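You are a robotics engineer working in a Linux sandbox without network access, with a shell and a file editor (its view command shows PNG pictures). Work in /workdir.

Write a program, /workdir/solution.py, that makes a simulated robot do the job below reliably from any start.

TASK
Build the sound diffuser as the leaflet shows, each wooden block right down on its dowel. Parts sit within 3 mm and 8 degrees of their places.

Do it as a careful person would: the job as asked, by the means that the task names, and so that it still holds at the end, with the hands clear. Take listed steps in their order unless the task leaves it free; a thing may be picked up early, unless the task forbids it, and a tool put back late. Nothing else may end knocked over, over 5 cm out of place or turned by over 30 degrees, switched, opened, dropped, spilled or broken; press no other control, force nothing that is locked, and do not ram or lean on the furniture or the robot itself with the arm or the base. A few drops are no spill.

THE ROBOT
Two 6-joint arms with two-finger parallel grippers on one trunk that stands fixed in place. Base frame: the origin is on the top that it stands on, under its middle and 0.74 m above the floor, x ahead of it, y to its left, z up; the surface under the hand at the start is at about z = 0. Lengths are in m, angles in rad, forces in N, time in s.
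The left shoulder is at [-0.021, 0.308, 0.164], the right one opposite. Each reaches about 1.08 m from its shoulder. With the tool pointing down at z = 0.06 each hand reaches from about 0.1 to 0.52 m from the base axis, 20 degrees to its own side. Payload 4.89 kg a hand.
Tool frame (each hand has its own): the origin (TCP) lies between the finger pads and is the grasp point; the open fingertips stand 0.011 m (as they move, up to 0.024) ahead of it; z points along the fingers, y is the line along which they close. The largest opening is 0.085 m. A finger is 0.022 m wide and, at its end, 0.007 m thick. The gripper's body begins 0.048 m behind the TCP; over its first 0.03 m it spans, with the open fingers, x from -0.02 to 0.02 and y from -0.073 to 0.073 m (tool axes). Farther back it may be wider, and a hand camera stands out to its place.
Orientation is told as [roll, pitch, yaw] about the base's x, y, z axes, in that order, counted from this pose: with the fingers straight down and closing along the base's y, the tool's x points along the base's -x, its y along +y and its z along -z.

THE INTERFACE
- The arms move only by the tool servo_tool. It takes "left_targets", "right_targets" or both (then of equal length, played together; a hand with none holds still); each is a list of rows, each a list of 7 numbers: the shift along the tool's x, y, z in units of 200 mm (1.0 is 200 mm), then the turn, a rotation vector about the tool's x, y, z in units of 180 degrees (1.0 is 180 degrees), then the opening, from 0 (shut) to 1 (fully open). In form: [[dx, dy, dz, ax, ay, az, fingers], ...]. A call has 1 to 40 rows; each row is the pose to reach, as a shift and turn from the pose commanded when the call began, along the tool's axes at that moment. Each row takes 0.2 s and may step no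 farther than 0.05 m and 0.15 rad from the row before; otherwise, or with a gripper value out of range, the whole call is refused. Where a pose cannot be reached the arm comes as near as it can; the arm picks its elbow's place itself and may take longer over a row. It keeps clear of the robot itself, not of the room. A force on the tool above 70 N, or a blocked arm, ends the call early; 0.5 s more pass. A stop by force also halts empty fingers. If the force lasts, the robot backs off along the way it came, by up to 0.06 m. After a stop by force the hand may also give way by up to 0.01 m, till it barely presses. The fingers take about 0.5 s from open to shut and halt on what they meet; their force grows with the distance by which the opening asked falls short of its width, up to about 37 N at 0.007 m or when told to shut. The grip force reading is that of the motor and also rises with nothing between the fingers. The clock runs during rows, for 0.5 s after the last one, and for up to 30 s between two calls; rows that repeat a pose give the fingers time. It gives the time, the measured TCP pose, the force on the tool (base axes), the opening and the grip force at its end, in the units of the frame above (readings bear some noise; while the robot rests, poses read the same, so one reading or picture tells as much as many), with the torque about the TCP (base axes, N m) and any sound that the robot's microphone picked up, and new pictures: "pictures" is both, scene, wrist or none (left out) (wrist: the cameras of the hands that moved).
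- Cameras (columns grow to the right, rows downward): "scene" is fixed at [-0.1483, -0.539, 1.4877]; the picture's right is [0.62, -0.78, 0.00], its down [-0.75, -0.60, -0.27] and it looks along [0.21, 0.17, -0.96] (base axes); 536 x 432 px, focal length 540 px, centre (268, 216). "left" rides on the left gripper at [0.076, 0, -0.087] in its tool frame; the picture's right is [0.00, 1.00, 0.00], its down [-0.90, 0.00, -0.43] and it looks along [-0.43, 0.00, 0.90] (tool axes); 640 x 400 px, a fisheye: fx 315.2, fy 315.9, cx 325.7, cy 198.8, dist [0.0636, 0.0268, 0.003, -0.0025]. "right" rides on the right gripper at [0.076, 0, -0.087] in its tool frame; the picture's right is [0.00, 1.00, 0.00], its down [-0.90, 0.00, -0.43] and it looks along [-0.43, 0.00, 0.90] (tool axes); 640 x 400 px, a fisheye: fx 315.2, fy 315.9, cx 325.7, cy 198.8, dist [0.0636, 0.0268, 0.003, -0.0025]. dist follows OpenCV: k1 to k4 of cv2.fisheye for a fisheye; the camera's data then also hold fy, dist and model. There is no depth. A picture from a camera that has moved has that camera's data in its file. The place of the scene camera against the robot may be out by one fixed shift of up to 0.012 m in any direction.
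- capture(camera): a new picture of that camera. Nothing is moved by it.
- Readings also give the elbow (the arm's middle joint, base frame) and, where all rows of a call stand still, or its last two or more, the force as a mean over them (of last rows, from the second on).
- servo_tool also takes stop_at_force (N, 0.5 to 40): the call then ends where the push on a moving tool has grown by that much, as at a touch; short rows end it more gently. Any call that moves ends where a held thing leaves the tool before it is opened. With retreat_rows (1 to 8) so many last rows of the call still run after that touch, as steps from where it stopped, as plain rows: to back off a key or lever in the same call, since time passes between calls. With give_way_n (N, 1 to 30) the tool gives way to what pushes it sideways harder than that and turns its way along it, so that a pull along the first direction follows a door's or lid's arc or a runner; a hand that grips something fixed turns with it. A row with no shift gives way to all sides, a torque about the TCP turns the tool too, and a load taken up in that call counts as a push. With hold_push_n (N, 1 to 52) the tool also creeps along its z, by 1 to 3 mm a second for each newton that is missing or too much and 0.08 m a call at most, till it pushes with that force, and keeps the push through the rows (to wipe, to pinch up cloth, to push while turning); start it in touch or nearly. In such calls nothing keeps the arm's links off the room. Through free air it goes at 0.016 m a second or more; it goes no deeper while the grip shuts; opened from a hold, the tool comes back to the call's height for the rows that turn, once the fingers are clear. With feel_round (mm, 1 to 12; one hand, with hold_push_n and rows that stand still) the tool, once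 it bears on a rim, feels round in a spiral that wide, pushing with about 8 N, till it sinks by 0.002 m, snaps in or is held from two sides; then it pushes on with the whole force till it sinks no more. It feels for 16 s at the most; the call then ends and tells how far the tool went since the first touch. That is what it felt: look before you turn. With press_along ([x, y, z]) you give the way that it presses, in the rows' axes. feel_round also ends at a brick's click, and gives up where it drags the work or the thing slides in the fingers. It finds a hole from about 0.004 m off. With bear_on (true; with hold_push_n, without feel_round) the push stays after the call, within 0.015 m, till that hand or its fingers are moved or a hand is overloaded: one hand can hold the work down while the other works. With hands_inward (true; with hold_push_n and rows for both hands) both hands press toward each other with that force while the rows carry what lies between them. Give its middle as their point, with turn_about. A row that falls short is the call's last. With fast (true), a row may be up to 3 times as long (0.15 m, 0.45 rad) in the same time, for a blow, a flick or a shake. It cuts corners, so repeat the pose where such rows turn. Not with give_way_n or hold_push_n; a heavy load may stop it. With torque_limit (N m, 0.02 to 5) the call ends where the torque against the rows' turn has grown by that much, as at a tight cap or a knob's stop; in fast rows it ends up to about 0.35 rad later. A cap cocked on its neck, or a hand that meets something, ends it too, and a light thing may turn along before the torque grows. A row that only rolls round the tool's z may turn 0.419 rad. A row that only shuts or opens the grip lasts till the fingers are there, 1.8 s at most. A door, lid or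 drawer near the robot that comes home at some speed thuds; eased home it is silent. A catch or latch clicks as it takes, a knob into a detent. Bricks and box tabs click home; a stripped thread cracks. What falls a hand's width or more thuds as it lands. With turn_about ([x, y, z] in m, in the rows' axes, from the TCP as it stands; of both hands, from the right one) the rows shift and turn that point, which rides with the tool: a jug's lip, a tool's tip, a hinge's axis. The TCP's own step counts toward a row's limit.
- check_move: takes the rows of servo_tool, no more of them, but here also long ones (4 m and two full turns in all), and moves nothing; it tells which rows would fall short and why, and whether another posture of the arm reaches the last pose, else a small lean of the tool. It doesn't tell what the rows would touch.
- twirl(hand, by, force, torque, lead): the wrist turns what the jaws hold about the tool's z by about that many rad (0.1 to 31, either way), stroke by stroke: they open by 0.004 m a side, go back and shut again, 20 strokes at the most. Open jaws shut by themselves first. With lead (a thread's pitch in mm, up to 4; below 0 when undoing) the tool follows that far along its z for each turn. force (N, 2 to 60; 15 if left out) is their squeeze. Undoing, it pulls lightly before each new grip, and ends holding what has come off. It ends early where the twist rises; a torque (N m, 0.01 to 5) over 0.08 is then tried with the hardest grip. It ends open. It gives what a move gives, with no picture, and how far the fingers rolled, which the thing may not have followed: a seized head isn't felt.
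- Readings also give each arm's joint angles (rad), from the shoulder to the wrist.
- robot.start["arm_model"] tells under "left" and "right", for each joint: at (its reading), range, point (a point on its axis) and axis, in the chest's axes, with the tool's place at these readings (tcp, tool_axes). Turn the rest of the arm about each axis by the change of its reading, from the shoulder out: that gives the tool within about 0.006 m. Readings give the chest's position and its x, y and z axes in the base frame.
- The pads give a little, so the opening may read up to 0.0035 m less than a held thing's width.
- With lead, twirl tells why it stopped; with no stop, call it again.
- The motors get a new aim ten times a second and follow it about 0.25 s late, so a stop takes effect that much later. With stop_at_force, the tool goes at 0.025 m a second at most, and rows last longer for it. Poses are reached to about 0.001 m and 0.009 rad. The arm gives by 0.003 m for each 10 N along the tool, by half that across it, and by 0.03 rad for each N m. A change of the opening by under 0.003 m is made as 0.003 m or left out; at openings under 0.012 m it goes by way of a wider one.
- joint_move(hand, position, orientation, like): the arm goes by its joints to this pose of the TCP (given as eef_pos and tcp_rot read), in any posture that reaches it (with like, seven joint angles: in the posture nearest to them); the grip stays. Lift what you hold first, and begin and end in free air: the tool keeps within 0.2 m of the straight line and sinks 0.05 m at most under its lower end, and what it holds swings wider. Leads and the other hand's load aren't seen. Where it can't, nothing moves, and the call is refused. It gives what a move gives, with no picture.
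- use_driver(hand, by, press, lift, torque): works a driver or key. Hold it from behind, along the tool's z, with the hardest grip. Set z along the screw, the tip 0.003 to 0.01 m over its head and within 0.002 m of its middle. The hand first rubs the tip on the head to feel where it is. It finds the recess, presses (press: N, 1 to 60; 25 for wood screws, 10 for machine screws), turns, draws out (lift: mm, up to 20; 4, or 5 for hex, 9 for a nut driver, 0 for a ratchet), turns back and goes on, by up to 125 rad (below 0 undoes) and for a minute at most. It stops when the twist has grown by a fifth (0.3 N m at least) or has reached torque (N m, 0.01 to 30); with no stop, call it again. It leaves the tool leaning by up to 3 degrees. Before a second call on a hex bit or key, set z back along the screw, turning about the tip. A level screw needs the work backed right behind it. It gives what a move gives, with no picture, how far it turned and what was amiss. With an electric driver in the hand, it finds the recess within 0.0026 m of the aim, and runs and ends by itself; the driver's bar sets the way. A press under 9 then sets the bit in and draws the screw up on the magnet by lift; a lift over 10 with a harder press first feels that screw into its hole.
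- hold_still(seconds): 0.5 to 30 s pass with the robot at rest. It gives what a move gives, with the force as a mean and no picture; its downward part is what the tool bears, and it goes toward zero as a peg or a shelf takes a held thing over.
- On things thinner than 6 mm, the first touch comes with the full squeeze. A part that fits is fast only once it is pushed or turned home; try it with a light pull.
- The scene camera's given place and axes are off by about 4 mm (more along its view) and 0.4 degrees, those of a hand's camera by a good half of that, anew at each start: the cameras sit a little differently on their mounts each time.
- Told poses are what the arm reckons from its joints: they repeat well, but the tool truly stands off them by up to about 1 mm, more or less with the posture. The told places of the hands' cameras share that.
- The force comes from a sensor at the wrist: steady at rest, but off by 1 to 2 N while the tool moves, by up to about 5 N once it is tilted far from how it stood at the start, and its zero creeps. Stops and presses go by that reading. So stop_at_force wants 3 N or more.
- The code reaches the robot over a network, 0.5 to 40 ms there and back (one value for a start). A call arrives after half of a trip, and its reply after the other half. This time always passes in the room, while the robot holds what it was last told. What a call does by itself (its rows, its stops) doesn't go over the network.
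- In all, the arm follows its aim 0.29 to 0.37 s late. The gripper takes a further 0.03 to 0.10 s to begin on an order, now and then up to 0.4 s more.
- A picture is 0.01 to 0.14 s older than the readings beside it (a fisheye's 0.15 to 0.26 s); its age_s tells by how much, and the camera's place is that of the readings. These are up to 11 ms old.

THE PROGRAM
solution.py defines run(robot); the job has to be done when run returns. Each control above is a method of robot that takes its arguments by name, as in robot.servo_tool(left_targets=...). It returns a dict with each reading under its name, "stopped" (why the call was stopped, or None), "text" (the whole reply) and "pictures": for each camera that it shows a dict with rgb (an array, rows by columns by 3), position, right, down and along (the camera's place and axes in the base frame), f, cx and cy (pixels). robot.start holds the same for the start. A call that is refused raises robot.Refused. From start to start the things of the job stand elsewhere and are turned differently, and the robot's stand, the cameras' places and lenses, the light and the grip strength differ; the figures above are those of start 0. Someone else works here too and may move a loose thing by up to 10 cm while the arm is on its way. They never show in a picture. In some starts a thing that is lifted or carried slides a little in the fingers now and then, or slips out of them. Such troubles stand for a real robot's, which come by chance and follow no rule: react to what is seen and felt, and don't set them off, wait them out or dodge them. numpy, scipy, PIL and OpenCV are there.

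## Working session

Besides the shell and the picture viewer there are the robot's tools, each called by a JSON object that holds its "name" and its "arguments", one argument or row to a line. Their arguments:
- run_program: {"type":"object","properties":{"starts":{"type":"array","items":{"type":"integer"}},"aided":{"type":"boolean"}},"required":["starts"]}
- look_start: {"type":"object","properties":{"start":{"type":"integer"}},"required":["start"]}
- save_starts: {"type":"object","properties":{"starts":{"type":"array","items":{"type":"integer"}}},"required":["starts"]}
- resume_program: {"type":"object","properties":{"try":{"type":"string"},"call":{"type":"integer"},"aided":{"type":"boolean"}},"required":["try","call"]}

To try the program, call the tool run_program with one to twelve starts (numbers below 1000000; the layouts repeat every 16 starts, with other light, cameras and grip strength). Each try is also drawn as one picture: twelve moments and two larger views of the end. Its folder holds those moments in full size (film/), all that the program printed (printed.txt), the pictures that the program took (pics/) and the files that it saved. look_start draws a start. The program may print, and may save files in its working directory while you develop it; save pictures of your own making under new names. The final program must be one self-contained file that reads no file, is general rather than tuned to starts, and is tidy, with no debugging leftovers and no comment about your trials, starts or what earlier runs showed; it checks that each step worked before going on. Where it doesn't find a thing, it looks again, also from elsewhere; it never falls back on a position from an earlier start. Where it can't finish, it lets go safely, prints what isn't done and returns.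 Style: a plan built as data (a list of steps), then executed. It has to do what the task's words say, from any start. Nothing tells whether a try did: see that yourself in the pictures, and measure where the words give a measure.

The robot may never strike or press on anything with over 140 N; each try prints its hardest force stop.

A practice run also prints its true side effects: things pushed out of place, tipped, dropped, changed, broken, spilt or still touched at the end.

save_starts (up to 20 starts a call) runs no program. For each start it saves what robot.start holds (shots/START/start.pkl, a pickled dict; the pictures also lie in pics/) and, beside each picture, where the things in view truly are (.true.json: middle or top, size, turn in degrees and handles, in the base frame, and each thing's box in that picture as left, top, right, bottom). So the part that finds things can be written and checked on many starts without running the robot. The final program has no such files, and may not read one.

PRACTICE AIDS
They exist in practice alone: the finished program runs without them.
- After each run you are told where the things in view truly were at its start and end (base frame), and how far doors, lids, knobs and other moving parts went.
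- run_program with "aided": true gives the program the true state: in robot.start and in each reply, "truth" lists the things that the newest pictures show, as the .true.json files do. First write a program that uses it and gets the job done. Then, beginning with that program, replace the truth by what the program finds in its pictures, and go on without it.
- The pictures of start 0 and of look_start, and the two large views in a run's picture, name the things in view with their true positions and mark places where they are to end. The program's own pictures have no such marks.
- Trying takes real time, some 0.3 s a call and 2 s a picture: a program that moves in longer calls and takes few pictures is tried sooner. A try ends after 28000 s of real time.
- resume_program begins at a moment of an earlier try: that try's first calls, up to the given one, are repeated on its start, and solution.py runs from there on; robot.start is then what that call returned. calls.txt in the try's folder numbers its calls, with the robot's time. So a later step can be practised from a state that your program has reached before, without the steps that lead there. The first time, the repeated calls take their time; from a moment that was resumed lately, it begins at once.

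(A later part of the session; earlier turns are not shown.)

```bash
cd /workdir; cat src/00*.py src/10_geo.py src/20_arm.py 2>/dev/null
```

```text
"""Build the sound diffuser: twenty wooden blocks, each on its dowel, as the leaflet shows.

The hands' cameras find the board, read the leaflet's view from above and find the blocks.
The plan is a list of steps, wood by wood in the leaflet's order; each step is seen to have
worked before the next begins. Poses are 4 x 4 matrices in the base frame.
"""
from collections import namedtuple
from dataclasses import dataclass
from itertools import product

import cv2
import numpy as np
from scipy import ndimage
from scipy.optimize import least_squares
from scipy.spatial.transform import Rotation

# ------------------------------------------------------------------ the kit

SIDE = 0.040
EASING = 0.0013  # the radius of a block's edges
HEIGHT = {"maple": 0.030, "cherry": 0.055, "padauk": 0.080, "walnut": 0.105}  # in the leaflet's order

# The board's frame: under the middle of the dowels, with the tab toward -y.
PITCH = 0.042
CELLS = list(product(range(5), range(4)))  # (column, row); row 0 lies at the tab
FLOOR = 0.018
DOWEL_TOP = 0.032
CHAMFER = (0.0014, 0.0017)  # wide, high
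DOWEL_RADIUS = 0.005
RIM = np.array([0.1135, 0.0925, 0.025])  # half length, half width, top
TAB = np.array([0.08, 0.1085, 0.02])  # half length, outer edge, top

# The leaflet's frame: on the bench under its view from above, x to the reader's right.
PAGE = ((-0.337, 0.0, -0.15), (0.084, 0.30, 0.0))  # with the stand behind it
PAGE_LEAN = 0.525
PRINT_HEIGHT = 0.072  # of the printed board's middle, along the page
PRINT_SCALE = 0.514


class Trouble(Exception):
    """Something did not go as planned."""


def first(things):
    """The first of these that is something, or None."""
    return next(filter(None, things), None)


# ------------------------------------------------------------------ geometry

UP = np.array([0.0, 0.0, 1.0])
CORNERS = np.array([[1, 1, 1], [-1, 1, 1], [-1, -1, 1], [1, -1, 1]])
FINGERS_DOWN = np.diag([-1.0, 1.0, -1.0, 1.0])
Box = namedtuple("Box", "pose half")


def pose(shift=(0, 0, 0), turn=(0, 0, 0)):
    result = np.eye(4)
    result[:3, :3] = Rotation.from_rotvec(turn).as_matrix()
    result[:3, 3] = shift
    return result


def on_table(x, y, yaw, z=0.0):
    return pose((x, y, z), (0, 0, yaw))


def raised(frame, by):
    return pose((0, 0, by)) @ frame


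def tool_pose(position, yaw, tilt=0.0):
    """Fingers down, then leant by tilt toward the camera's side."""
    return pose(position, (0, 0, yaw)) @ FINGERS_DOWN @ pose(turn=(0, tilt, 0))


def into(frame, points):
    """Points of the base frame, in that frame."""
    return (points - frame[:3, 3]) @ frame[:3, :3]


def out_of(frame, points):
    """Points of that frame, in the base frame."""
    return points @ frame[:3, :3].T + frame[:3, 3]


def difference(start, end):
    """The shift and the turn from one pose to another, in the first one's axes."""
    step = np.linalg.inv(start) @ end
    return step[:3, 3], Rotation.from_matrix(step[:3, :3]).as_rotvec()


def yaw_of(frame):
    return np.arctan2(frame[1, 0], frame[0, 0])


def length(vectors):
    return np.linalg.norm(vectors, axis=-1)


def unit(vectors):
    return vectors / np.maximum(length(vectors), 1e-9)[..., None]


def apart(a, b):
    """The level distance between two poses."""
    return length(a[:2, 3] - b[:2, 3])


def box(frame, low, high):
    low, high = np.array(low), np.array(high)
    return Box(frame @ pose((low + high) / 2), abs(high - low) / 2)


def rod_box(start, end, radius):
    """The box round a rod with rounded ends."""
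    along = unit(end - start)
    across = unit(np.cross(along, np.eye(3)[np.argmin(abs(along))]))
    frame = pose((start + end) / 2)
    frame[:3, :3] = np.column_stack([across, np.cross(along, across), along])
    return Box(frame, np.array([0, 0, length(end - start) / 2]) + 0.9 * radius)


def moved(frame, boxes):
    return [Box(frame @ b.pose, b.half) for b in boxes]


def grown(boxes, by):
    return [Box(b.pose, b.half + by) for b in boxes]


def stacked(boxes):
    return np.array([b.pose for b in boxes]).reshape(-1, 4, 4), np.array([b.half for b in boxes]).reshape(-1, 3)


def box_gaps(poses, halves, others):
    """The gap (up to 0.05 m) from each box to the nearest of the others, by separating axes."""
    gaps = np.full(len(poses), 0.05)
    other_poses, other_halves = stacked(others)
    near = point_gaps(poses[:, :3, 3], others) < length(halves)[:, None] + 0.05
    i, j = np.nonzero(near)
    a, b = poses[i, :3, :3].transpose(0, 2, 1), other_poses[j, :3, :3].transpose(0, 2, 1)
    axes = np.concatenate([a, b, unit(np.cross(a[:, :, None], b[:, None]).reshape(-1, 9, 3))], axis=1)
    span = abs(np.einsum("nak,nk->na", axes, poses[i, :3, 3] - other_poses[j, :3, 3]))
    for sides, half in ((a, halves[i]), (b, other_halves[j])):
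        span -= np.einsum("nas,ns->na", abs(axes @ sides.transpose(0, 2, 1)), half)
    np.minimum.at(gaps, i, np.where(length(axes) > 0.5, span, -1).max(axis=1))
    return gaps


def point_gaps(points, boxes):
    """The distance from each point to each box."""
    poses, halves = stacked(boxes)
    local = (points - poses[:, None, :3, 3]) @ poses[:, :3, :3]
    return length(np.maximum(abs(local) - halves[:, None], 0)).T


def rod_gaps(points, rods):
    """The distance from each point to the nearest rod, given as (start, end, radius)."""
    gaps = []
    for start, end, radius in rods:
        axis, offset = (end - start)[..., None, :], points - start[..., None, :]
        along = np.clip((offset * axis).sum(-1) / (axis * axis).sum(-1), 0, 1)
        gaps.append(length(offset - along[..., None] * axis) - radius)
    return np.min(gaps, axis=0)


def ray_depths(eye, rays, boxes):
    """How many times each ray fits between the eye and the first box that it meets."""
    poses, halves = stacked(boxes)
    start = (eye - poses[:, None, :3, 3]) @ poses[:, :3, :3]
    way = rays.reshape(-1, 3) @ poses[:, :3, :3] + 1e-12
    a, b = (-halves[:, None] - start) / way, (halves[:, None] - start) / way
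    enter, leave = np.minimum(a, b).max(-1), np.maximum(a, b).min(-1)
    return np.where((enter < leave) & (enter > 0), enter, np.inf).min(0, initial=np.inf).reshape(rays.shape[:-1])


def hidden(eye, points, boxes):
    """Tell for each point whether a box stands between it and the eye."""
    return ray_depths(eye, points - eye, boxes) < 1


# ------------------------------------------------------------------ the arms

UPPER_ARM, FOREARM, ARM_OFFSET, WRIST, HAND = 0.425, 0.392, 0.134, 0.100, 0.242
FULL_OPENING = 0.085
TRUNK = [(np.array([0.0, 0, 0.11]), np.array([-0.17, 0, 0.8]), 0.04),
         (np.array([-0.07, 0, 0.11]), np.array([0.06, 0, 0.11]), 0.03),
         (np.array([0.0, 0, 0.0]), np.array([0.0, 0, 0.06]), 0.05)]


def fingertip(opening):
    """How far ahead of the TCP the fingertips stand; they swing forward as they close."""
    return np.sqrt(0.0575 ** 2 - (opening / 2 - 0.0057) ** 2) - 0.033


def hand_boxes(opening):
    """The gripper and its camera, in the tool's frame."""
    tool, inner, tip = np.eye(4), opening / 2, fingertip(opening)
    boxes = [box(tool, (-0.04, -0.04, -0.14), (0.04, 0.04, -0.06)),
             box(tool, (0.04, -0.022, -0.125), (0.103, 0.022, -0.078)),
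             box(tool, (-0.065, -0.02, -0.13), (-0.04, 0.02, -0.08))]
    for s in (-1, 1):
        boxes += [box(tool, (-0.011, s * inner, tip - 0.038), (0.011, s * (inner + 0.01), tip)),
                  box(tool, (-0.014, s * inner, tip - 0.04), (0.014, s * (inner + 0.018), tip - 0.024)),
                  box(tool, (-0.02, s * (inner - 0.004), tip - 0.062), (0.02, s * (inner + 0.031), tip - 0.04)),
                  box(tool, (-0.02, 0, -0.1), (0.02, s * 0.071, -0.048))]
    return boxes


def tool_gaps(tcps, carried, obstacles):
    """For each tool pose, the gap between the boxes that ride on the tool and the obstacles."""
    poses, halves = stacked(carried)
    gaps = box_gaps((tcps[:, None] @ poses).reshape(-1, 4, 4), np.tile(halves, (len(tcps), 1)), obstacles)
    return gaps.reshape(len(tcps), len(carried)).min(-1)


class Arm:
    """One arm: its kinematics, its latest readings and the pose that it was last told to take.

    Joint angles are the six that move. The left arm is the mirror image of the right one.
    """

    def __init__(self, robot, side):
        self.robot, self.side = robot, side
        model = robot.start["arm_model"][side]
        self.base = np.add(model["point"][0], robot.start["chest position"])
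        self.ranges = np.delete(model["range"], 2, axis=0)
        self.mirror = np.array([1.0, -1.0 if side == "left" else 1.0, 1.0])
        self.mount = np.eye(4)  # the camera's true pose against the told one
        self.calibrated = self.resting = False
        self.load = None  # the block in the fingers, posed in the tool's frame
        self.perch = None  # while the hand is down among the kit: the pose above to go back to
        self.note(robot.start)
        self.aim, self.opening = self.tcp, FULL_OPENING

    def note(self, reply):
        self.reply = reply
        turn = Rotation.from_euler("xyz", reply[self.side + "_tcp_rot"]).as_rotvec()
        self.tcp = pose(reply[self.side + "_eef_pos"], turn) @ FINGERS_DOWN
        self.angles = np.delete(reply[self.side + "_joint angles"], 2)
        self.width = reply[self.side + "_grip_width"]

    @property
    def holding(self):
        return abs(self.width - SIDE) < 0.004

    def boxes(self):
        """All that rides on the tool, in its frame."""
        return hand_boxes(SIDE) + [self.load.solid] if self.load else hand_boxes(self.opening)

    # kinematics, for many poses at once

    def joints_for(self, tcps):
        """The joint angles for each tool pose; not a number where there are none."""
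        tcps = np.asarray(tcps)
        x, z = tcps[..., :3, 0] * self.mirror, tcps[..., :3, 2] * self.mirror
        wrist = (tcps[..., :3, 3] - self.base) * self.mirror - HAND * z
        with np.errstate(invalid="ignore"):
            pan = np.arctan2(wrist[..., 1], wrist[..., 0]) - np.arcsin(ARM_OFFSET / length(wrist[..., :2]))
            ahead = np.stack([np.cos(pan), np.sin(pan), 0 * pan], axis=-1)
            aside = np.cross(UP, ahead)
            link = unit(np.cross(z, aside))
            r, h = ((wrist - WRIST * link) * ahead).sum(-1), (wrist - WRIST * link)[..., 2]
            elbow = np.arccos((r * r + h * h - UPPER_ARM ** 2 - FOREARM ** 2) / (2 * UPPER_ARM * FOREARM))
            lift = np.arctan2(r, h) - np.arctan2(FOREARM * np.sin(elbow), UPPER_ARM + FOREARM * np.cos(elbow))
            bend = lift + elbow - np.arctan2(-link[..., 2], (link * ahead).sum(-1))
            roll = np.arctan2((x * np.cross(link, z)).sum(-1), -(x * link).sum(-1))
            return np.stack([pan, lift, elbow, bend, np.arccos((z * aside).sum(-1)), roll], axis=-1)

    def posture(self, joints):
        """The tool poses and the links (as rods, from the base out) at these joint angles."""
        pan, lift, elbow, bend, swivel, roll = np.moveaxis(joints, -1, 0)[..., None]
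        ahead = np.concatenate([np.cos(pan), np.sin(pan), 0 * pan], axis=-1)
        aside = np.cross(UP, ahead)
        link = np.cos(lift + elbow - bend) * ahead - np.sin(lift + elbow - bend) * UP
        z = np.cross(aside, link) * np.sin(swivel) + aside * np.cos(swivel)
        x = np.cross(link, z) * np.sin(roll) - link * np.cos(roll)
        knee = UPPER_ARM * (np.cos(lift) * UP + np.sin(lift) * ahead)
        cuff = knee + FOREARM * (np.cos(lift + elbow) * UP + np.sin(lift + elbow) * ahead)
        wrist = cuff + ARM_OFFSET * aside + WRIST * link
        rods = [(0 * aside - 0.16 * UP, 0 * aside - 0.01 * UP, 0.075),
                (0.04 * aside, 0.145 * aside, 0.058),
                (0.14 * aside - 0.06 * knee, 0.14 * aside + knee, 0.062),
                (knee + 0.027 * aside, knee + 0.147 * aside, 0.055),
                (knee + 0.007 * aside, cuff + 0.007 * aside, 0.038),
                (cuff - 0.013 * aside, cuff + 0.127 * aside, 0.04),
                (wrist - 0.11 * link, wrist + 0.01 * link, 0.04),
                (wrist - 0.02 * z, wrist + 0.15 * z, 0.04)]
        x, z = x * self.mirror, z * self.mirror
        tcps = np.zeros(joints.shape[:-1] + (4, 4))
        tcps[..., :3, :] = np.stack([x, np.cross(z, x), z, wrist * self.mirror + self.base + HAND * z], axis=-1)
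        tcps[..., 3, 3] = 1
        return tcps, [(a * self.mirror + self.base, b * self.mirror + self.base, r) for a, b, r in rods]

    def joints(self):
        """The joint angles at the commanded pose, with whole turns as the arm reads them."""
        joints = self.joints_for(self.aim)
        if np.isnan(joints).any():
            return self.angles
        return joints + 2 * np.pi * np.round((self.angles - joints) / (2 * np.pi))

    def links(self):
        return self.posture(self.joints())[1]

    def body_gaps(self, joints, other_links):
        """For each posture, the room left before the arm meets the robot or a joint's end."""
        tcps, rods = self.posture(joints)
        hand = [((0, -0.045, -0.043), (0, 0.045, -0.043), 0.02), ((0.03, 0, -0.1), (0.075, 0, -0.09), 0.022),
                ((0, -0.027, 0.015), (0, 0.027, 0.015), 0.011)]
        hand = [((tcps @ (*a, 1))[:, :3], (tcps @ (*b, 1))[:, :3], r) for a, b, r in hand]
        gaps = [np.minimum(joints - self.ranges[:, 0], self.ranges[:, 1] - joints).min(-1) - 0.05,
                joints[:, 2] - 0.3,
                length(rods[-1][0][:, :2] - self.base[:2]) - ARM_OFFSET - 0.02]
        for index, (start, end, radius) in enumerate(rods[2:] + hand):
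            points = np.linspace(start, end, 9, axis=1)
            gaps.append(rod_gaps(points, TRUNK).min(-1) - radius)
            gaps.append(rod_gaps(points, other_links).min(-1) - radius - 0.05)
            if index >= 3:
                gaps.append(rod_gaps(points, rods[:3]).min(-1) - radius - (0.035 if index < 5 else 0.011))
        return np.nan_to_num(np.min(gaps, axis=0), nan=-1.0)

    def link_gaps(self, joints, obstacles):
        """For each posture, the gap between the links and the obstacles."""
        gaps = np.full(len(joints), 0.05)
        for start, end, radius in self.posture(joints)[1][1:]:
            points = np.linspace(start, end, 7, axis=1).reshape(-1, 3)
            gaps = np.minimum(gaps, point_gaps(points, obstacles).min(-1, initial=1).reshape(-1, 7).min(-1) - radius)
        return gaps

    # motion

    def rows(self, tcps, opening):
        steps = [difference(self.aim, tcp) for tcp in tcps]
        return [[*(shift / 0.2), *(turn / np.pi), opening / FULL_OPENING] for shift, turn in steps]

    def reaches(self, tcp):
        """Ask the robot whether the tool can take this pose."""
        reply = self.robot.check_move(**{self.side + "_targets": self.rows([tcp], self.opening)})
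        return "no clear posture" not in reply["text"]

    def follow(self, tcps, opening=None, **options):
        """Go through the poses, one a row. Return why the robot stopped early, if it did."""
        self.opening = self.opening if opening is None else opening
        while tcps:
            rows, count = self.rows(tcps[:40], self.opening), 40
            count = next((n for n, row in enumerate(rows) if length(row[3:6]) > 0.8), count)
            path, tcps = [self.aim] + tcps[:count], tcps[count:]
            try:
                self.note(self.robot.servo_tool(**{self.side + "_targets": rows[:count]}, **options))
            except self.robot.Refused as refusal:
                raise Trouble(f"the {self.side} arm refused a move: {refusal}") from None
            if self.reply["stopped"]:
                way = [between for a, b in zip(path, path[1:]) for between in straight(a, b, 0.0003, 0.003)]
                self.aim = min(way, key=lambda tcp: length(np.concatenate(difference(tcp, self.tcp)) * [5, 5, 5, 1, 1, 1]))
                return self.reply["stopped"]
            self.aim = path[-1]
        return None

    def feel_round(self):
        """Press downward and feel round in a small spiral, till the load sinks."""
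        self.follow([self.aim] * 2, hold_push_n=10, feel_round=2.5, press_along=(-self.aim[2, :3]).tolist())
        self.aim, self.perch = self.tcp, raised(self.tcp, self.perch[2, 3] - self.tcp[2, 3])

    def grip(self, opening):
        self.follow([self.aim], opening)

    def picture(self):
        """Let the arm come to rest, take a picture, and learn from the readings where the tool really is."""
        self.follow([self.aim] * 2, pictures="wrist")
        shift, turn = difference(self.aim, self.tcp)
        self.aim = self.aim @ pose(shift, turn if length(turn) > 0.02 else turn / 4)
        return self.reply["pictures"][self.side]


def straight(start, end, step=0.04, turn_step=0.13):
    shift, turn = difference(start, end)
    count = int(max(length(shift) / step, length(turn) / turn_step)) + 1
    return [start @ pose(shift * k / count, turn * k / count) for k in range(1, count + 1)]


def swing(arm, start, end):
    """The postures, one a row, of an eased straight move of the joints."""
    def eased(count):
        t = np.linspace(0, 1, count + 1)
        return start + (end - start) * (t - 0.5 * np.sin(2 * np.pi * t) / (2 * np.pi))[:, None]

    tcps = arm.posture(eased(40))[0]
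    turns = Rotation.from_matrix(tcps[:-1, :3, :3].transpose(0, 2, 1) @ tcps[1:, :3, :3]).magnitude()
    return eased(int(40 * max(length(np.diff(tcps[:, :3, 3], axis=0)).max() / 0.047, turns.max() / 0.142)) + 1)[1:]
```

```bash
cd /workdir; cat src/50_job.py
```

```text
# ------------------------------------------------------------------ the job

GRIP_OPENING = 0.030
TOUCH = 7.0  # newtons
BENCH_DEPTH = 0.56
PROOF = 0.4  # enough to tell which end has the hole


class Builder:
    """Carries out the steps of the plan. A step raises Trouble if it cannot be seen to have worked."""

    def __init__(self, robot):
        self.arms = [Arm(robot, side) for side in ("right", "left")]
        self.bench = Bench()
        self.planner = Planner(self.arms, self.bench)

    # moving

    def rest(self, arm):
        if not arm.resting:
            self.fly(arm, self.planner.route(arm, self.planner.rest_joints(arm)))
            arm.resting = True

    def travel(self, arm, tcp, opening=None):
        """Go through the air to this pose, once the other arm has made room."""
        self.rest(self.planner.other(arm))
        way = self.planner.route(arm, arm.joints_for(tcp))
        arm.resting = arm.resting and not way
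        self.fly(arm, way, opening)

    def fly(self, arm, way, opening=None):
        if not way:
            raise Trouble(f"the {arm.side} arm has no clear way")
        stop = arm.follow(way, opening)
        if not stop and length(difference(arm.tcp, way[-1])[0]) > 0.004:
            arm.aim = arm.tcp
            stop = arm.follow(straight(arm.aim, way[-1]))
        self.check_grip(arm)
        if stop or length(difference(arm.tcp, way[-1])[0]) > 0.01:
            arm.aim = arm.tcp
            raise Trouble(f"the {arm.side} arm was held up on its way")

    def check_grip(self, arm):
        if arm.load and not arm.holding:
            raise Trouble(f"the {arm.load.wood} block slipped from the fingers")

    def lower(self, arm, tcp, height, on_board):
        """Come down toward the pose, to this height over it, or till the tool touches. Tell whether it touched.

        A height below the pose asks for a touch, and the way is taken more slowly.
        """
        arm.perch = hover(arm, tcp, on_board)
        way = (arm.perch - tcp) / (arm.perch - tcp)[2, 3]
        start, end = tcp + way * (arm.aim[2, 3] - tcp[2, 3]), tcp + way * height
        stop = arm.follow(straight(arm.aim, start) + straight(start, end, 0.003 if height < 0 else 0.04), stop_at_force=TOUCH)
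        self.check_grip(arm)
        return bool(stop)

    def rise(self, arm):
        if arm.perch is not None:
            perch, arm.perch = arm.perch, None
            self.fly(arm, straight(arm.aim, perch))

    # looking

    def look(self, arm):
        """Take a picture; it also tells how a held block sits."""
        picture = arm.picture()
        self.check_grip(arm)
        rods = arm.links()[:-1] + self.planner.other(arm).links() + TRUNK
        blinds = moved(arm.tcp, hand_boxes(arm.width)) + [rod_box(*rod) for rod in rods]
        view = View(picture, arm.mount, blinds, self.bench.things())
        if arm.load:
            self.follow_load(arm, view)
            view.blinds += moved(arm.tcp, [arm.load.solid])
        return view

    def look_at(self, target, distance, earlier=(), arms=None, sight=-UP):
        """A picture of the target from a new side, or None if no hand can get there."""
        arms = arms or [arm for arm in self.arms if arm.load] or self.arms
        for arm, tcp in self.planner.viewpoints(target, distance, earlier, arms, sight)[:6]:
            try:
                self.travel(arm, tcp)
                return self.look(arm)
            except Trouble:
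                if arm.load and not arm.holding:
                    raise
        return None

    def search(self, around, spread, distance, sight=-UP):
        """Yield pictures and their targets round a place, always of the spots that were seen least."""
        spots = level_grid((BENCH_DEPTH / 2, around[1]), 0.9, 0.03, 0.04).reshape(-1, 3)
        spots = spots[(spots[:, 0] > 0) & (spots[:, 0] < BENCH_DEPTH)]
        worth = np.exp(-length(spots[:, :2] - around) / spread)
        nearby = np.exp(-(length(spots[:, None] - spots) / 0.12) ** 2)
        views = []
        for _ in range(14):
            n = np.argmax(nearby @ worth / np.sqrt(nearby.sum(axis=1)))
            worth *= 1 - 0.6 * nearby[n]
            view = self.look_at(spots[n], distance, views, sight=sight)
            if view:
                yield view, spots[n]
                views.append(view)
                worth[view.sees(spots, self.bench.things()) & (length(spots - view.eye) < 1.3 * distance)] *= 0.25

    def take_in(self, view, centre, radius):
        """Bring what is known of the blocks round this place in line with the picture."""
        bench = self.bench
        near = [block for block in bench.blocks if length(block.pose[:2, 3] - centre[:2]) < radius]
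        for block in near:
            seen = judge_block(view, block.wood, block.pose, bench.known(block), 0.005, colour_weight=0.4)
            if not block.doubtful and seen.distance < max(block.distance, 0.3):
                block.doubtful = seen.merit < 0.45
                if not block.doubtful:
                    block.pose, block.distance = seen.pose, seen.distance
            if not block.doubtful and seen.merit > 0.45:
                block.note_ends(view, bench.known(block))
        found = find_standing(view, centre, radius, bench.known(), [block for block in near if block.doubtful])
        bench.extent += [block.pose[:2, 3] for block in found if not block.doubtful and len(bench.extent) <= len(CELLS)]
        bench.add(found, [view])

    def follow_board(self, view):
        """Measure the board anew. Return its pose as this picture has it, or None if it is not where it lay."""
        bench = self.bench
        others = [block.solid for block in bench.blocks]
        fit = fit_board(view, bench.board, bench.built, others, (0.005, 0.005, 0, 0, 0, 0.03), (0, 0, 0.001, 0.004, 0.004, 0))
        if fit.support < 0.55:
            return None
        bench.board = on_table(*fit.pose[:2, 3], yaw_of(fit.pose))
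        return fit.pose

    def follow_load(self, arm, view):
        """Measure how the block sits in the fingers; it may have slid or turned in them."""
        wood, frame, near = arm.load.wood, arm.tcp @ arm.load.pose, (0.002, 0.002, 0.001, 0.003, 0.01, 0.01)
        fit = fit_block(view, wood, frame, [], near)
        for turn in (0, -0.25, 0.25, -0.5, 0.5):
            if fit.support < 0.85:
                guess = arm.tcp @ pose((0, 0, 0.012), (0, turn, 0)) @ pose((0, 0, -0.012)) @ arm.load.pose
                slid = fit_block(view, wood, guess, [], (0.008, 0.001, 0.012, 0, 0.15, 0))
                slid = fit_block(view, wood, slid.pose, [], near)
                if slid.support > 0.65 and slid.support * len(slid.points) > 1.1 * fit.support * len(fit.points):
                    fit = slid
        if fit.support > 0.5:
            arm.load.pose = np.linalg.inv(arm.tcp) @ fit.pose

    # the steps of the survey

    def lift_hands(self):
        for arm in self.arms:
            self.fly(arm, straight(arm.aim, raised(arm.aim, max(ROOM_TOP + 0.12 - arm.aim[2, 3], 0))))

    def find_board(self):
        bench = self.bench
        around = (BENCH_MIDDLE, -0.25) if bench.board is None else bench.board[:2, 3]
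        for view, _ in self.search(around, 0.25, 0.42):
            board = find_board(view, bench.built)
            if board is not None:
                bench.board = board
                bench.extent.append(board[:2, 3])
                return
        raise Trouble("the board was not found")

    def calibrate(self, arm):
        """Learn how the hand's camera sits, from pictures of the board from several sides."""
        bench, views, fits = self.bench, [], []
        for _ in range(9):
            view = self.look_at(raised(bench.board, DOWEL_TOP)[:3, 3], 0.27, views, [arm])
            fit = view and fit_board(view, bench.board, bench.built, [], (0.01, 0.01, 0.008, 0, 0, 0.04))
            if not fit or fit.support < 0.55:
                self.find_board()
                continue
            views, fits = views[-3:] + [view], fits[-3:] + [fit]
            if len(views) == 4:
                board = on_table(*fits[0].pose[:2, 3], yaw_of(fits[0].pose))
                mount, board, _ = calibrate(views, fits, board)
                fits = [fit_board(view, board, bench.built, [], (0.002, 0.002, 0, 0, 0, 0.01)) for view in views]
                mount, board, miss = calibrate(views, fits, board)
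                if miss < 0.4:
                    arm.mount, arm.calibrated, bench.board = mount, True, board
                    return
        raise Trouble(f"the {arm.side} camera could not be calibrated")

    def calibrate_cameras(self):
        """The nearer hand's camera is needed; the work can go on without the farther one's."""
        nearer, farther = sorted(self.arms, key=lambda arm: length(arm.base - self.bench.board[:3, 3]))
        self.calibrate(nearer)
        try:
            self.calibrate(farther)
        except Trouble as trouble:
            print(trouble)

    def read_leaflet(self):
        for view, _ in self.search((0.46, self.bench.board[1, 3]), 0.15, 0.33, unit(np.array([0.6, 0, -0.8]))):
            self.bench.leaflet = find_leaflet(view, [])
            if self.bench.leaflet:
                return
        raise Trouble("the leaflet could not be read")

    def find_blocks(self, woods=tuple(HEIGHT)):
        """Look till all blocks of these woods are accounted for: from place to place, and closely at doubtful ones."""
        bench, views = self.bench, []
        lost = [block.pose for block in bench.blocks if block.doubtful]
        looks = self.search(lost[-1][:2, 3], 0.1, 0.33) if lost else self.search(bench.board[:2, 3], 0.5, 0.38)
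        for turn in range(36):
            if not bench.wanted(woods):
                return
            hints = [block for block in bench.blocks if block.doubtful and block.wood in woods and block.merit > 0]
            hint = max(hints, key=lambda block: block.merit) if hints and turn % 3 and (lost or turn > 2) else None
            view, target = (self.look_at(hint.pose[:3, 3], 0.27, views), hint.pose[:3, 3]) if hint else next(looks, (None, None))
            if view:
                views.append(view)
                self.take_in(view, target, 0.33)
                if lost or turn > 12:
                    bench.add(find_fallen(views[-5:], bench.wanted(woods), bench.known()), views[-5:])
            if hint in bench.blocks:
                hint.merit -= 0.5

    def find_hole(self, block):
        """Look at a fallen block's ends. If neither shows, it is stood up on a guess, and looked at then."""
        axis, views = block.pose[:3, 2] * np.copysign(1, block.pose[2, 2]), []
        for outward in (axis, -axis, axis, -axis):
            if block.proof < PROOF and not block.doubtful:
                end = block.pose[:3, 3] + outward * HEIGHT[block.wood] / 2
                view = self.look_at(end, 0.27, views, sight=-unit(1.2 * outward + UP))
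                if view:
                    views.append(view)
                    self.take_in(view, end, 0.13)
        block.proof = max(block.proof, PROOF)

    def inspect(self, cells, view=None):
        """Look till these blocks are seen to sit right on their dowels, and return those that were not.

        One that is twice seen askew counts as loose again.
        """
        bench, views, waiting, askew = self.bench, [], list(cells), []
        for _ in range(4):
            if not waiting:
                break
            view = view or self.look_at((bench.board @ cell_pose(np.mean(waiting, axis=0), 0.06))[:3, 3], 0.27, views)
            if view and self.follow_board(view) is None:
                self.find_board()
            elif view:
                for cell in list(waiting):
                    place, wood = bench.board @ seat(cell, bench.built[cell]), bench.built[cell]
                    frame = seen_on_dowel(view, wood, place, [solid for solid in bench.known() if apart(solid.pose, place) > 0.001])
                    if frame is place or frame is not None and cell in askew:
                        waiting.remove(cell)
                        if frame is not place:
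                            print(f"a {wood} block sits askew and is set anew")
                            bench.blocks.append(Block(bench.built.pop(cell), frame, proof=PROOF))
                    elif frame is not None:
                        askew.append(cell)
            views, view = views + [view] * bool(view), None
        return waiting

    # the steps of the building

    def set_block(self, count):
        """Go on till so many blocks are on their dowels, wood by wood, making room or trying anew as need be."""
        bench = self.bench
        for _ in range(30):
            if len(bench.built) >= count:
                return
            if bench.unsettled:
                self.inspect(bench.built if apart(bench.blocks[-1].pose, bench.board) < 0.35 else ())
            wood = first(wood for wood in HEIGHT if bench.free_cells(wood))
            self.find_blocks({wood, *(block.wood for block in bench.blocks if block.doubtful)})
            bench.settle()
            for block in bench.sure():
                if not block.standing:
                    self.find_hole(block)
            if all(not block.doubtful for block in bench.blocks):
                self.make(self.planner.next_move(wood, self.planner.next_cell(wood)))
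        raise Trouble("too many attempts")

    def make(self, move):
        if not move:
            raise Trouble("no block can be brought to the next dowel")
        try:
            if self.planner.other(move.arm).resting:
                self.pick(move)
                self.insert(move) if move.cell else self.put_down(move)
            else:
                self.rest(self.planner.other(move.arm))
        except Trouble as trouble:
            print(f"{trouble}; trying anew")
            self.free_hand(move)

    def look_over(self):
        self.inspect(self.bench.built)
        self.set_block(len(CELLS))

    def pick(self, move):
        arm, block, start, grasp = move.arm, move.block, move.start, move.grasp
        try:
            self.travel(arm, hover(arm, start @ grasp, False), PICK_OPENING)
        except Trouble:
            self.planner.refused.append((arm.side, start @ grasp))
            raise
        for tcp in (start @ grasp, move.end @ grasp):
            if not arm.reaches(tcp):
                self.planner.refused.append((arm.side, tcp))
                raise Trouble(f"a pose is out of the {arm.side} arm's reach")
        for height in (GRIP_DEPTH + 0.015, 0):
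            before = block.pose
            self.take_in(self.look(arm), block.pose[:3, 3], 0.13)
            start = block.pose @ np.linalg.inv(before) @ start
            if any(other.doubtful for other in self.bench.blocks + [block]) or self.planner.best_frame(move, start[None], False) is None:
                raise Trouble(f"the {block.wood} block cannot be taken as planned")
            if self.lower(arm, start @ grasp, height, False):
                self.planner.refused.append((arm.side, start @ grasp))
                block.doubtful = True
                raise Trouble("the fingers met something")
        arm.grip(GRIP_OPENING)
        if not arm.holding:
            block.doubtful = True
            raise Trouble(f"the fingers did not close on the {block.wood} block")
        self.bench.blocks.remove(block)
        arm.load = Block(block.wood, np.linalg.inv(arm.tcp) @ start)
        self.rise(arm)

    def insert(self, move):
        arm, bench, wood, cell = move.arm, self.bench, move.block.wood, move.cell
        for _ in range(3):
            end = self.planner.best_frame(move, quarters(bench.board @ seat(cell, wood)), True)
            if end is None:
                raise Trouble("the dowel is out of reach")
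            self.travel(arm, hover(arm, end @ move.grasp, True))
            if self.slide_on(arm, cell, np.linalg.inv(bench.board) @ end):
                bench.built[cell] = wood
                self.let_go(arm, RELEASE_OPENING)
                if self.inspect([cell], self.look(arm)):
                    bench.lose(bench.built.pop(cell), end)
                return
            self.rise(arm)
            neighbours = bench.neighbours(cell)
            self.inspect(neighbours)
            if neighbours != bench.neighbours(cell):
                break
        raise Trouble(f"the {wood} block does not go onto its dowel")

    def slide_on(self, arm, cell, place):
        """Lower the block to its place on the board, measuring both on the way. Tell whether it got right down."""
        bench = self.bench
        tops = [FLOOR + HEIGHT[bench.built[other]] for other in bench.neighbours(cell)]
        for height in (max(tops, default=DOWEL_TOP) - FLOOR + 0.008, -0.005):
            board = self.follow_board(self.look(arm))
            if board is None:
                self.rise(arm)
                self.find_board()
                return False
            if self.lower(arm, board @ place @ np.linalg.inv(arm.load.pose), height, True) != (height < 0):
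                return False
        for _ in range(3):
            if self.clearance(arm) > FLOOR + 0.006:
                arm.feel_round()
                self.check_grip(arm)
            if self.clearance(arm) > FLOOR + 0.006:
                self.look(arm)
        return self.clearance(arm) < FLOOR + 0.006

    def clearance(self, arm):
        """How high the held block's underside is over the bench."""
        frame = arm.tcp @ arm.load.pose
        return frame[2, 3] - abs(frame[2, :3]) @ arm.load.solid.half

    def put_down(self, move):
        arm, wood = move.arm, move.block.wood
        self.travel(arm, hover(arm, move.end @ move.grasp, False))
        for height in (0.02, -0.012):
            self.take_in(self.look(arm), move.end[:3, 3], 0.13)
            if self.planner.best_frame(move, move.end[None], False) is None \
                    or self.lower(arm, move.end @ np.linalg.inv(arm.load.pose), height, False) and self.clearance(arm) > 0.012:
                raise Trouble("the spot for the block is not free")
        self.bench.blocks.append(Block(wood, move.end, proof=PROOF))
        self.let_go(arm, PICK_OPENING)
        self.take_in(self.look(arm), move.end[:3, 3], 0.13)

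    def let_go(self, arm, opening):
        arm.load = None
        arm.grip(opening)
        self.rise(arm)

    def free_hand(self, move):
        """After trouble, bring the hand back up, empty."""
        arm = move.arm
        for _ in range(4):
            try:
                if arm.load and not arm.holding:
                    self.bench.lose(arm.load.wood, arm.tcp)
                    arm.load = None
                if not arm.load:
                    return self.let_go(arm, max(arm.opening, arm.width + 0.012 * (arm.opening < SIDE)))
                self.rise(arm)
                move = self.planner.put_away(move) or move
                return self.put_down(move)
            except Trouble as trouble:
                print(f"{trouble}; trying anew")
        raise Trouble("there is no room to put the block down")

    def withdraw(self):
        for arm in self.arms:
            self.rest(arm)


def building_steps(builder):
    """Wood by wood, as the leaflet orders."""
    woods = sorted(builder.bench.leaflet.pattern.values(), key=list(HEIGHT).index)
    steps = [(f"set {wood} block {woods[:n].count(wood)}", builder.set_block, n) for n, wood in enumerate(woods, 1)]
    return steps + [("look the diffuser over", builder.look_over)]


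def carry_out(plan):
    """Do the steps in their order. Tell whether all of them worked."""
    for number, (_, action, *arguments) in enumerate(plan):
        try:
            action(*arguments)
        except Trouble as trouble:
            print(f"Stopped: {trouble}. Not done: " + "; ".join(step[0] for step in plan[number:]) + ".")
            return False
    return True


def run(robot):
    builder = Builder(robot)
    survey = [("lift the hands", builder.lift_hands),
              ("find the board", builder.find_board),
              ("calibrate the hands' cameras", builder.calibrate_cameras),
              ("read the leaflet", builder.read_leaflet),
              ("find the blocks", builder.find_blocks)]
    if carry_out(survey) and carry_out(building_steps(builder)):
        print("The diffuser is built.")
    carry_out([("withdraw the hands", builder.withdraw)])
```

```bash
cd /workdir; cat src/30_see.py src/35_board.py
```

```text
# ------------------------------------------------------------------ pictures

BENCH_MIDDLE = 0.27  # ahead of the robot
HUE_WEIGHTS = np.array([[1 / 3, 1, 0], [1 / 3, -1, 1], [1 / 3, 0, -1]], np.float32)
Fit = namedtuple("Fit", "pose support points pixels normals")


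class View:
    """A picture from a hand's fisheye camera, with the boxes of the robot that block its sight."""

    def __init__(self, picture, mount, blinds, things):
        axes = np.column_stack([picture["right"], picture["down"], picture["along"]])
        self.told = pose(picture["position"], Rotation.from_matrix(axes).as_rotvec())
        self.pose = self.told @ mount
        self.focal = np.array([picture["f"], picture["fy"]])
        self.centre = np.array([picture["cx"], picture["cy"]])
        self.lens = np.append(picture["dist"][::-1], 1)
        self.rgb = np.asarray(picture["rgb"], np.float32)
        self.blinds = blinds
        bench = level_grid((BENCH_MIDDLE, self.eye[1]), 0.4, 0.0, 0.015)[:, 13:-13].reshape(-1, 3)
        shown = self.sees(bench, things)
        self.bench = np.median(tint(self.colours(bench[shown] if shown.any() else bench)), axis=0)

    @property
    def eye(self):
        return self.pose[:3, 3]

    def project(self, points):
        local = into(self.pose, points)
        angle = np.arctan2(length(local[..., :2]), local[..., 2])
        return unit(local[..., :2]) * (angle * np.polyval(self.lens, angle ** 2))[..., None] * self.focal + self.centre

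    def rays(self, pixels):
        plane = (pixels - self.centre) / self.focal
        angle = length(plane)
        for _ in range(10):
            angle = length(plane) / np.polyval(self.lens, angle ** 2)
        return np.append(unit(plane) * np.sin(angle)[..., None], np.cos(angle)[..., None], axis=-1) @ self.pose[:3, :3].T

    def on_level(self, pixels, z):
        """Where the rays through these pixels meet a level plane."""
        rays = self.rays(pixels)
        return self.eye + rays * (z - self.eye[2]) / np.minimum(rays[..., 2:], -0.05)

    def frames(self, points):
        pixels = self.project(points)
        ahead = into(self.pose, points)[..., 2] > 0
        return ahead & ((pixels > 3) & (pixels < np.array(self.rgb.shape[1::-1]) - 4)).all(-1)

    def sees(self, points, boxes=()):
        return self.frames(points) & ~hidden(self.eye, points, [*self.blinds, *boxes])

    def sample(self, pixels):
        grid = pixels.reshape(len(pixels), -1, 2).astype(np.float32)
        colours = cv2.remap(self.rgb, grid, None, cv2.INTER_LINEAR, borderMode=cv2.BORDER_REPLICATE)
        return colours.reshape(pixels.shape[:-1] + (3,))

    def colours(self, points):
        return self.sample(self.project(points))

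    def tints(self, points):
        """Tints against the bench's, which takes out the light and the camera's cast."""
        return tint(self.colours(points)) - self.bench


def level_grid(centre, radius, z, step):
    axis = np.arange(-radius, radius, step)
    return np.stack(np.broadcast_arrays(centre[0] + axis, centre[1] + axis[:, None], z), axis=-1)


def tint(colours):
    """Red against green, green against blue, and brightness, as logarithms."""
    red, green, blue = np.moveaxis(np.log(colours + 4), -1, 0)
    return np.stack([red - green, green - blue, np.log(colours.mean(-1) + 4)], axis=-1)


def contrast(a, b):
    """How unlike two colours are, for their brightness; a change of hue counts more than one of shade."""
    return length((a - b) @ HUE_WEIGHTS) / ((a + b).mean(-1) / 2 + 25)


def colour_slopes(colours):
    """The contrast across each pixel, to the right and downward."""
    return [cv2.Sobel(colours @ HUE_WEIGHTS, -1, *way, scale=0.25) / (colours.mean(-1, keepdims=True) + 25)
            for way in ((1, 0), (0, 1))]


def edge_pieces(start, end, piece=0.012):
    """A straight edge, short of its corners, as pieces of five points each."""
    size = length(end - start)
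    count = max(int(round((size - 0.005) / piece)), 1)
    margin = 0.0025 / size
    return (start + (end - start) * np.linspace(margin, 1 - margin, 5 * count)[:, None]).reshape(count, 5, 3)


def ring_pieces(corners, piece):
    return np.concatenate([edge_pieces(a, b, piece) for a, b in zip(corners, np.roll(corners, 1, axis=0))])


def block_outline(solid, eye, piece=0.012):
    """The silhouette of a block and the edges of its upper face, as the eye sees them; the edges are eased."""
    sights = unit(into(solid.pose, eye) - np.concatenate([np.diag(solid.half), -np.diag(solid.half)]))
    facing = {(axis, sign): sign * sights[axis + 3 * (sign < 0), axis] for axis in range(3) for sign in (1, -1)}
    edges = []
    for axis, first, second in product(range(3), (1, -1), (1, -1)):
        faces = ((axis + 1) % 3, first), ((axis + 2) % 3, second)
        shown = [facing[face] > 0.13 for face in faces]
        if shown[0] != shown[1] or all(shown) and any(sign * solid.pose[2, a] > 0.7 for a, sign in faces):
            bulge = unit(np.ones(2) if all(shown) else abs(np.array([facing[face] for face in faces[::-1]])))
            half = solid.half - EASING * np.roll([0, *(1 - bulge)], axis)
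            edges.append(out_of(solid.pose, edge_pieces(*[np.roll([end, first, second], axis) * half for end in (-1, 1)], piece)))
    return np.concatenate(edges)


def fit_outline(view, frame, edges, solids, others, reach, play=0.0):
    """Move a thing's pose till its edges lie on edges of the picture.

    The edges and the thing's own solids are given in its frame. The reach tells how far to search,
    in shifts and turns along its own axes; the play adds a little freedom for the fine steps.
    The support is the share of its visible edges that were found.
    """
    guess = frame
    for coarse in (True, False, False, False):
        reach = np.maximum(reach, 0.0 if coarse else play)
        free = np.nonzero(reach)[0]
        points = edges[view.sees(out_of(frame, edges), grown(moved(frame, solids), -0.001) + others).all(-1)]
        if len(points) < 6:
            return Fit(frame, 0.0, points[:0, 2], np.zeros((0, 2)), np.zeros((0, 2)))
        pixels = view.project(out_of(frame, points))
        normals = unit(np.gradient(pixels, axis=1))[..., ::-1] * [1, -1]
        nudged = [view.project(out_of(frame @ pose(*np.split(step, 2)), points[:, 2])) for step in 1e-3 * np.diag(reach)[free]]
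        slopes = 1e3 * ((nudged - pixels[:, 2]) * normals[:, 2]).sum(-1).T  # pixels per whole reach
        span = min(abs(slopes).sum(-1).max() + 3, 45) if coarse else 3.5
        offsets = np.arange(-round(span) - 1, round(span) + 1.1, 0.5)
        profiles = view.sample(pixels[:, :, None] + offsets[:, None] * normals[:, :, None]).mean(1)
        strength, offsets = contrast(profiles[:, 4:], profiles[:, :-4]), offsets[2:-2]
        if coarse:
            change = best_alignment(strength, offsets, slopes)
        else:
            found, weights = nearest_edges(strength, offsets)
            strayed = np.concatenate(difference(guess, frame))[free] / reach[free]
            change = np.zeros(len(free))
            for _ in range(8):
                trust = slopes.T * weights / (1 + ((slopes @ change - found) / 0.6) ** 2)
                change = np.linalg.solve(trust @ slopes + 0.2 * np.eye(len(free)), trust @ found - 0.2 * strayed)
        step = np.zeros(6)
        step[free] = change * reach[free]
        frame = frame @ pose(*np.split(step, 2))
    good = (weights > 0.42) & (abs(slopes @ change - found) < 0.9)
    marks = pixels[:, 2] + found[:, None] * normals[:, 2]
    return Fit(frame, good.mean(), points[good, 2], marks[good], normals[good, 2])


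def best_alignment(strength, offsets, slopes):
    """Try all changes of pose on a grid; return the one that lays most pieces on edges."""
    peaks = strength / (strength + 0.08) * (strength >= ndimage.maximum_filter1d(strength, 3, axis=1))
    votes = ndimage.gaussian_filter1d(peaks, 2.0, axis=1)
    counts = np.minimum(np.percentile(abs(slopes), 90, axis=0).astype(int), 16)
    grid = np.stack(np.meshgrid(*[np.arange(-n, n + 1) / max(n, 1) for n in counts]), axis=-1).reshape(-1, len(counts))
    index = np.clip(np.rint((grid @ slopes.T - offsets[0]) * 2).astype(int), 0, len(offsets) - 1)
    scores = votes[np.arange(len(votes)), index].sum(-1)
    return grid[np.argmax(scores * (1 - 0.04 * (grid ** 2).sum(-1)))]


def nearest_edges(strength, offsets):
    """For each piece, the offset of the edge that is most likely its own, and a weight for it."""
    before, here, after = strength[:, :-2], strength[:, 1:-1], strength[:, 2:]
    worth = here / (here + 0.08) * ((here > before) & (here >= after) & (here > 0.035))
    at = np.arange(len(here)), np.argmax(worth * np.exp(-offsets[1:-1] ** 2 / 6), axis=1)
    fine = 0.25 * (after[at] - before[at]) / np.maximum(2 * here[at] - before[at] - after[at], 1e-6)
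    return offsets[1:-1][at[1]] + np.clip(fine, -0.25, 0.25), worth[at]


# ------------------------------------------------------------------ the board


def cell_pose(cell, z):
    return pose(((cell[0] - 2) * PITCH, (cell[1] - 1.5) * PITCH, z))


def block_half(wood):
    return np.array([SIDE, SIDE, HEIGHT[wood]]) / 2


def seat(cell, wood):
    """The middle of a block that is right down on its dowel, in the board's frame."""
    return cell_pose(cell, FLOOR + HEIGHT[wood] / 2)


def board_solids(built):
    """The tray, the tab and the blocks that are in place, in the board's frame."""
    return [box(np.eye(4), RIM * [-1, -1, 0], RIM),
            box(np.eye(4), (-TAB[0], -TAB[1], 0), (TAB[0], -RIM[1], TAB[2]))] \
        + [Box(seat(cell, wood), block_half(wood)) for cell, wood in built.items()]


def dowel_outline(top, eye):
    """The edge of a dowel's bright end: the chamfer's foot where the chamfer faces the eye, else its brow."""
    angles = np.linspace(0, 2 * np.pi, 30, endpoint=False).reshape(6, 5)
    outward = np.stack([np.cos(angles), np.sin(angles), 0 * angles], axis=-1)
    faces = (CHAMFER[1] * outward[:, 2:3] + CHAMFER[0] * UP) @ (eye - top) > 0
    return top + DOWEL_RADIUS * outward - np.where(faces[..., None], CHAMFER[1] * UP, CHAMFER[0] * outward)


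def board_outline(built, eye):
    """The rim's outer edge, the free dowels' tops and the upper edges of the blocks in place."""
    edges = [ring_pieces(RIM * CORNERS, 0.02)]
    for cell in CELLS:
        if cell in built:
            pieces = block_outline(Box(seat(cell, built[cell]), block_half(built[cell])), eye)
            edges.append(pieces[pieces[:, 0, 2] > FLOOR + HEIGHT[built[cell]] - 0.02])
        else:
            edges.append(dowel_outline(cell_pose(cell, DOWEL_TOP)[:3, 3], eye))
    return np.concatenate(edges)


def fit_board(view, board, built, others, reach, play=0.0):
    return fit_outline(view, board, board_outline(built, into(board, view.eye)), board_solids(built), others, reach, play)


def tab_poses(view, half_length):
    """Where a teal tab of this size may lie: x along it, either way round."""
    points = level_grid(view.eye, 0.6, TAB[2], 0.002)
    tints = view.tints(points)
    for limit in (-0.55, -0.42, -0.32):
        labels, _ = ndimage.label(view.frames(points) & (tints[..., 0] < limit) & (tints[..., 1] > -0.65))
        for number in np.nonzero(np.bincount(labels.ravel())[1:] > 40)[0] + 1:
            centre, size, degrees = cv2.minAreaRect(points[labels == number][:, :2].astype(np.float32))
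            if abs(half_length - max(size) / 2) < 0.01 and min(size) < 0.04:
                yaw = np.radians(degrees + 90 * (size[1] > size[0]))
                yield from (on_table(*centre, yaw), on_table(*centre, yaw + np.pi))


def find_board(view, built):
    """The board's pose, if the picture shows it."""
    guesses = [tab @ pose((0, (RIM[1] + TAB[1]) / 2, 0)) for tab in tab_poses(view, TAB[0])]
    fits = [fit_board(view, guess, built, [], (0.01, 0.008, 0, 0, 0, 0.06)) for guess in guesses]
    fits = [fit for fit in fits if fit.support > 0.7 and len(fit.points) > 60]
    return max(fits, key=lambda fit: fit.support).pose if fits else None


def calibrate(views, fits, guess):
    """From several fits of the board, find how the camera truly sits on its mount, and the board's pose."""
    def misses(values):
        board = guess @ on_table(*values[6:])
        result = [values[:6] * [1, 1, 0.5, 0.5, 0.5, 0.5] / 0.004]
        for view, fit in zip(views, fits):
            view.pose = view.told @ pose(values[:3], values[3:6])
            result.append(((view.project(out_of(board, fit.points)) - fit.pixels) * fit.normals).sum(-1))
        return np.concatenate(result)

    values = least_squares(misses, np.zeros(9), x_scale=1e-3, loss="soft_l1", f_scale=0.3).x
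    return pose(values[:3], values[3:6]), guess @ on_table(*values[6:]), np.median(abs(misses(values)))


# ------------------------------------------------------------------ the leaflet

INKS = {"maple": (0.1, 0.3, -0.4), "cherry": (0.5, 0.45, -0.75),
        "padauk": (0.8, 0.05, -1.05), "walnut": (0.2, 0.05, -1.3)}  # tints against the paper's
Leaflet = namedtuple("Leaflet", "solid pattern")


def find_leaflet(view, others):
    """Find the leaflet by its view from above and read the wood of each cell, if the picture shows it."""
    page = pose(turn=(np.pi / 2 - PAGE_LEAN, 0, 0))

    def printed(points):
        return out_of(page, points * [PRINT_SCALE, PRINT_SCALE, 0] + [0, PRINT_HEIGHT, 0])

    middles = np.array([cell_pose(cell, 0)[:3, 3] for cell in CELLS])
    squares = [ring_pieces(middle + CORNERS * PITCH / 2, PITCH) for middle in middles]
    edges = printed(np.concatenate([ring_pieces(RIM * CORNERS, 0.02), *squares]))
    tab = printed(np.array([0, -(RIM[1] + TAB[1]) / 2, 0]))
    for guess in tab_poses(view, TAB[0] * PRINT_SCALE):
        guess = guess @ pose((0, -tab[1], 0))
        if into(guess @ page, view.eye)[2] < 0.1:
            continue
        fit = fit_outline(view, guess, edges, [], others, (0.006, 0.008, 0, 0, 0, 0.12))
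        spots = out_of(fit.pose, printed(middles[:, None] + CORNERS * PITCH / 5))
        margin = out_of(fit.pose, printed(CORNERS * [RIM[0] + 0.012, PITCH, 0]))
        if fit.support < 0.75 or not view.sees(spots, others).all():
            continue
        tints = tint(view.colours(spots)) - np.median(tint(view.colours(margin)), axis=0)
        misses = length((np.median(tints, axis=1)[:, None] - np.array(list(INKS.values()))) * [1, 1, 0.6])
        nearest, second = np.sort(misses)[:, :2].T
        if (nearest < 0.55 * second).all():
            woods = [list(INKS)[n] for n in misses.argmin(axis=1)]
            return Leaflet(box(fit.pose @ page, *PAGE), dict(zip(CELLS, woods)))
    return None
```

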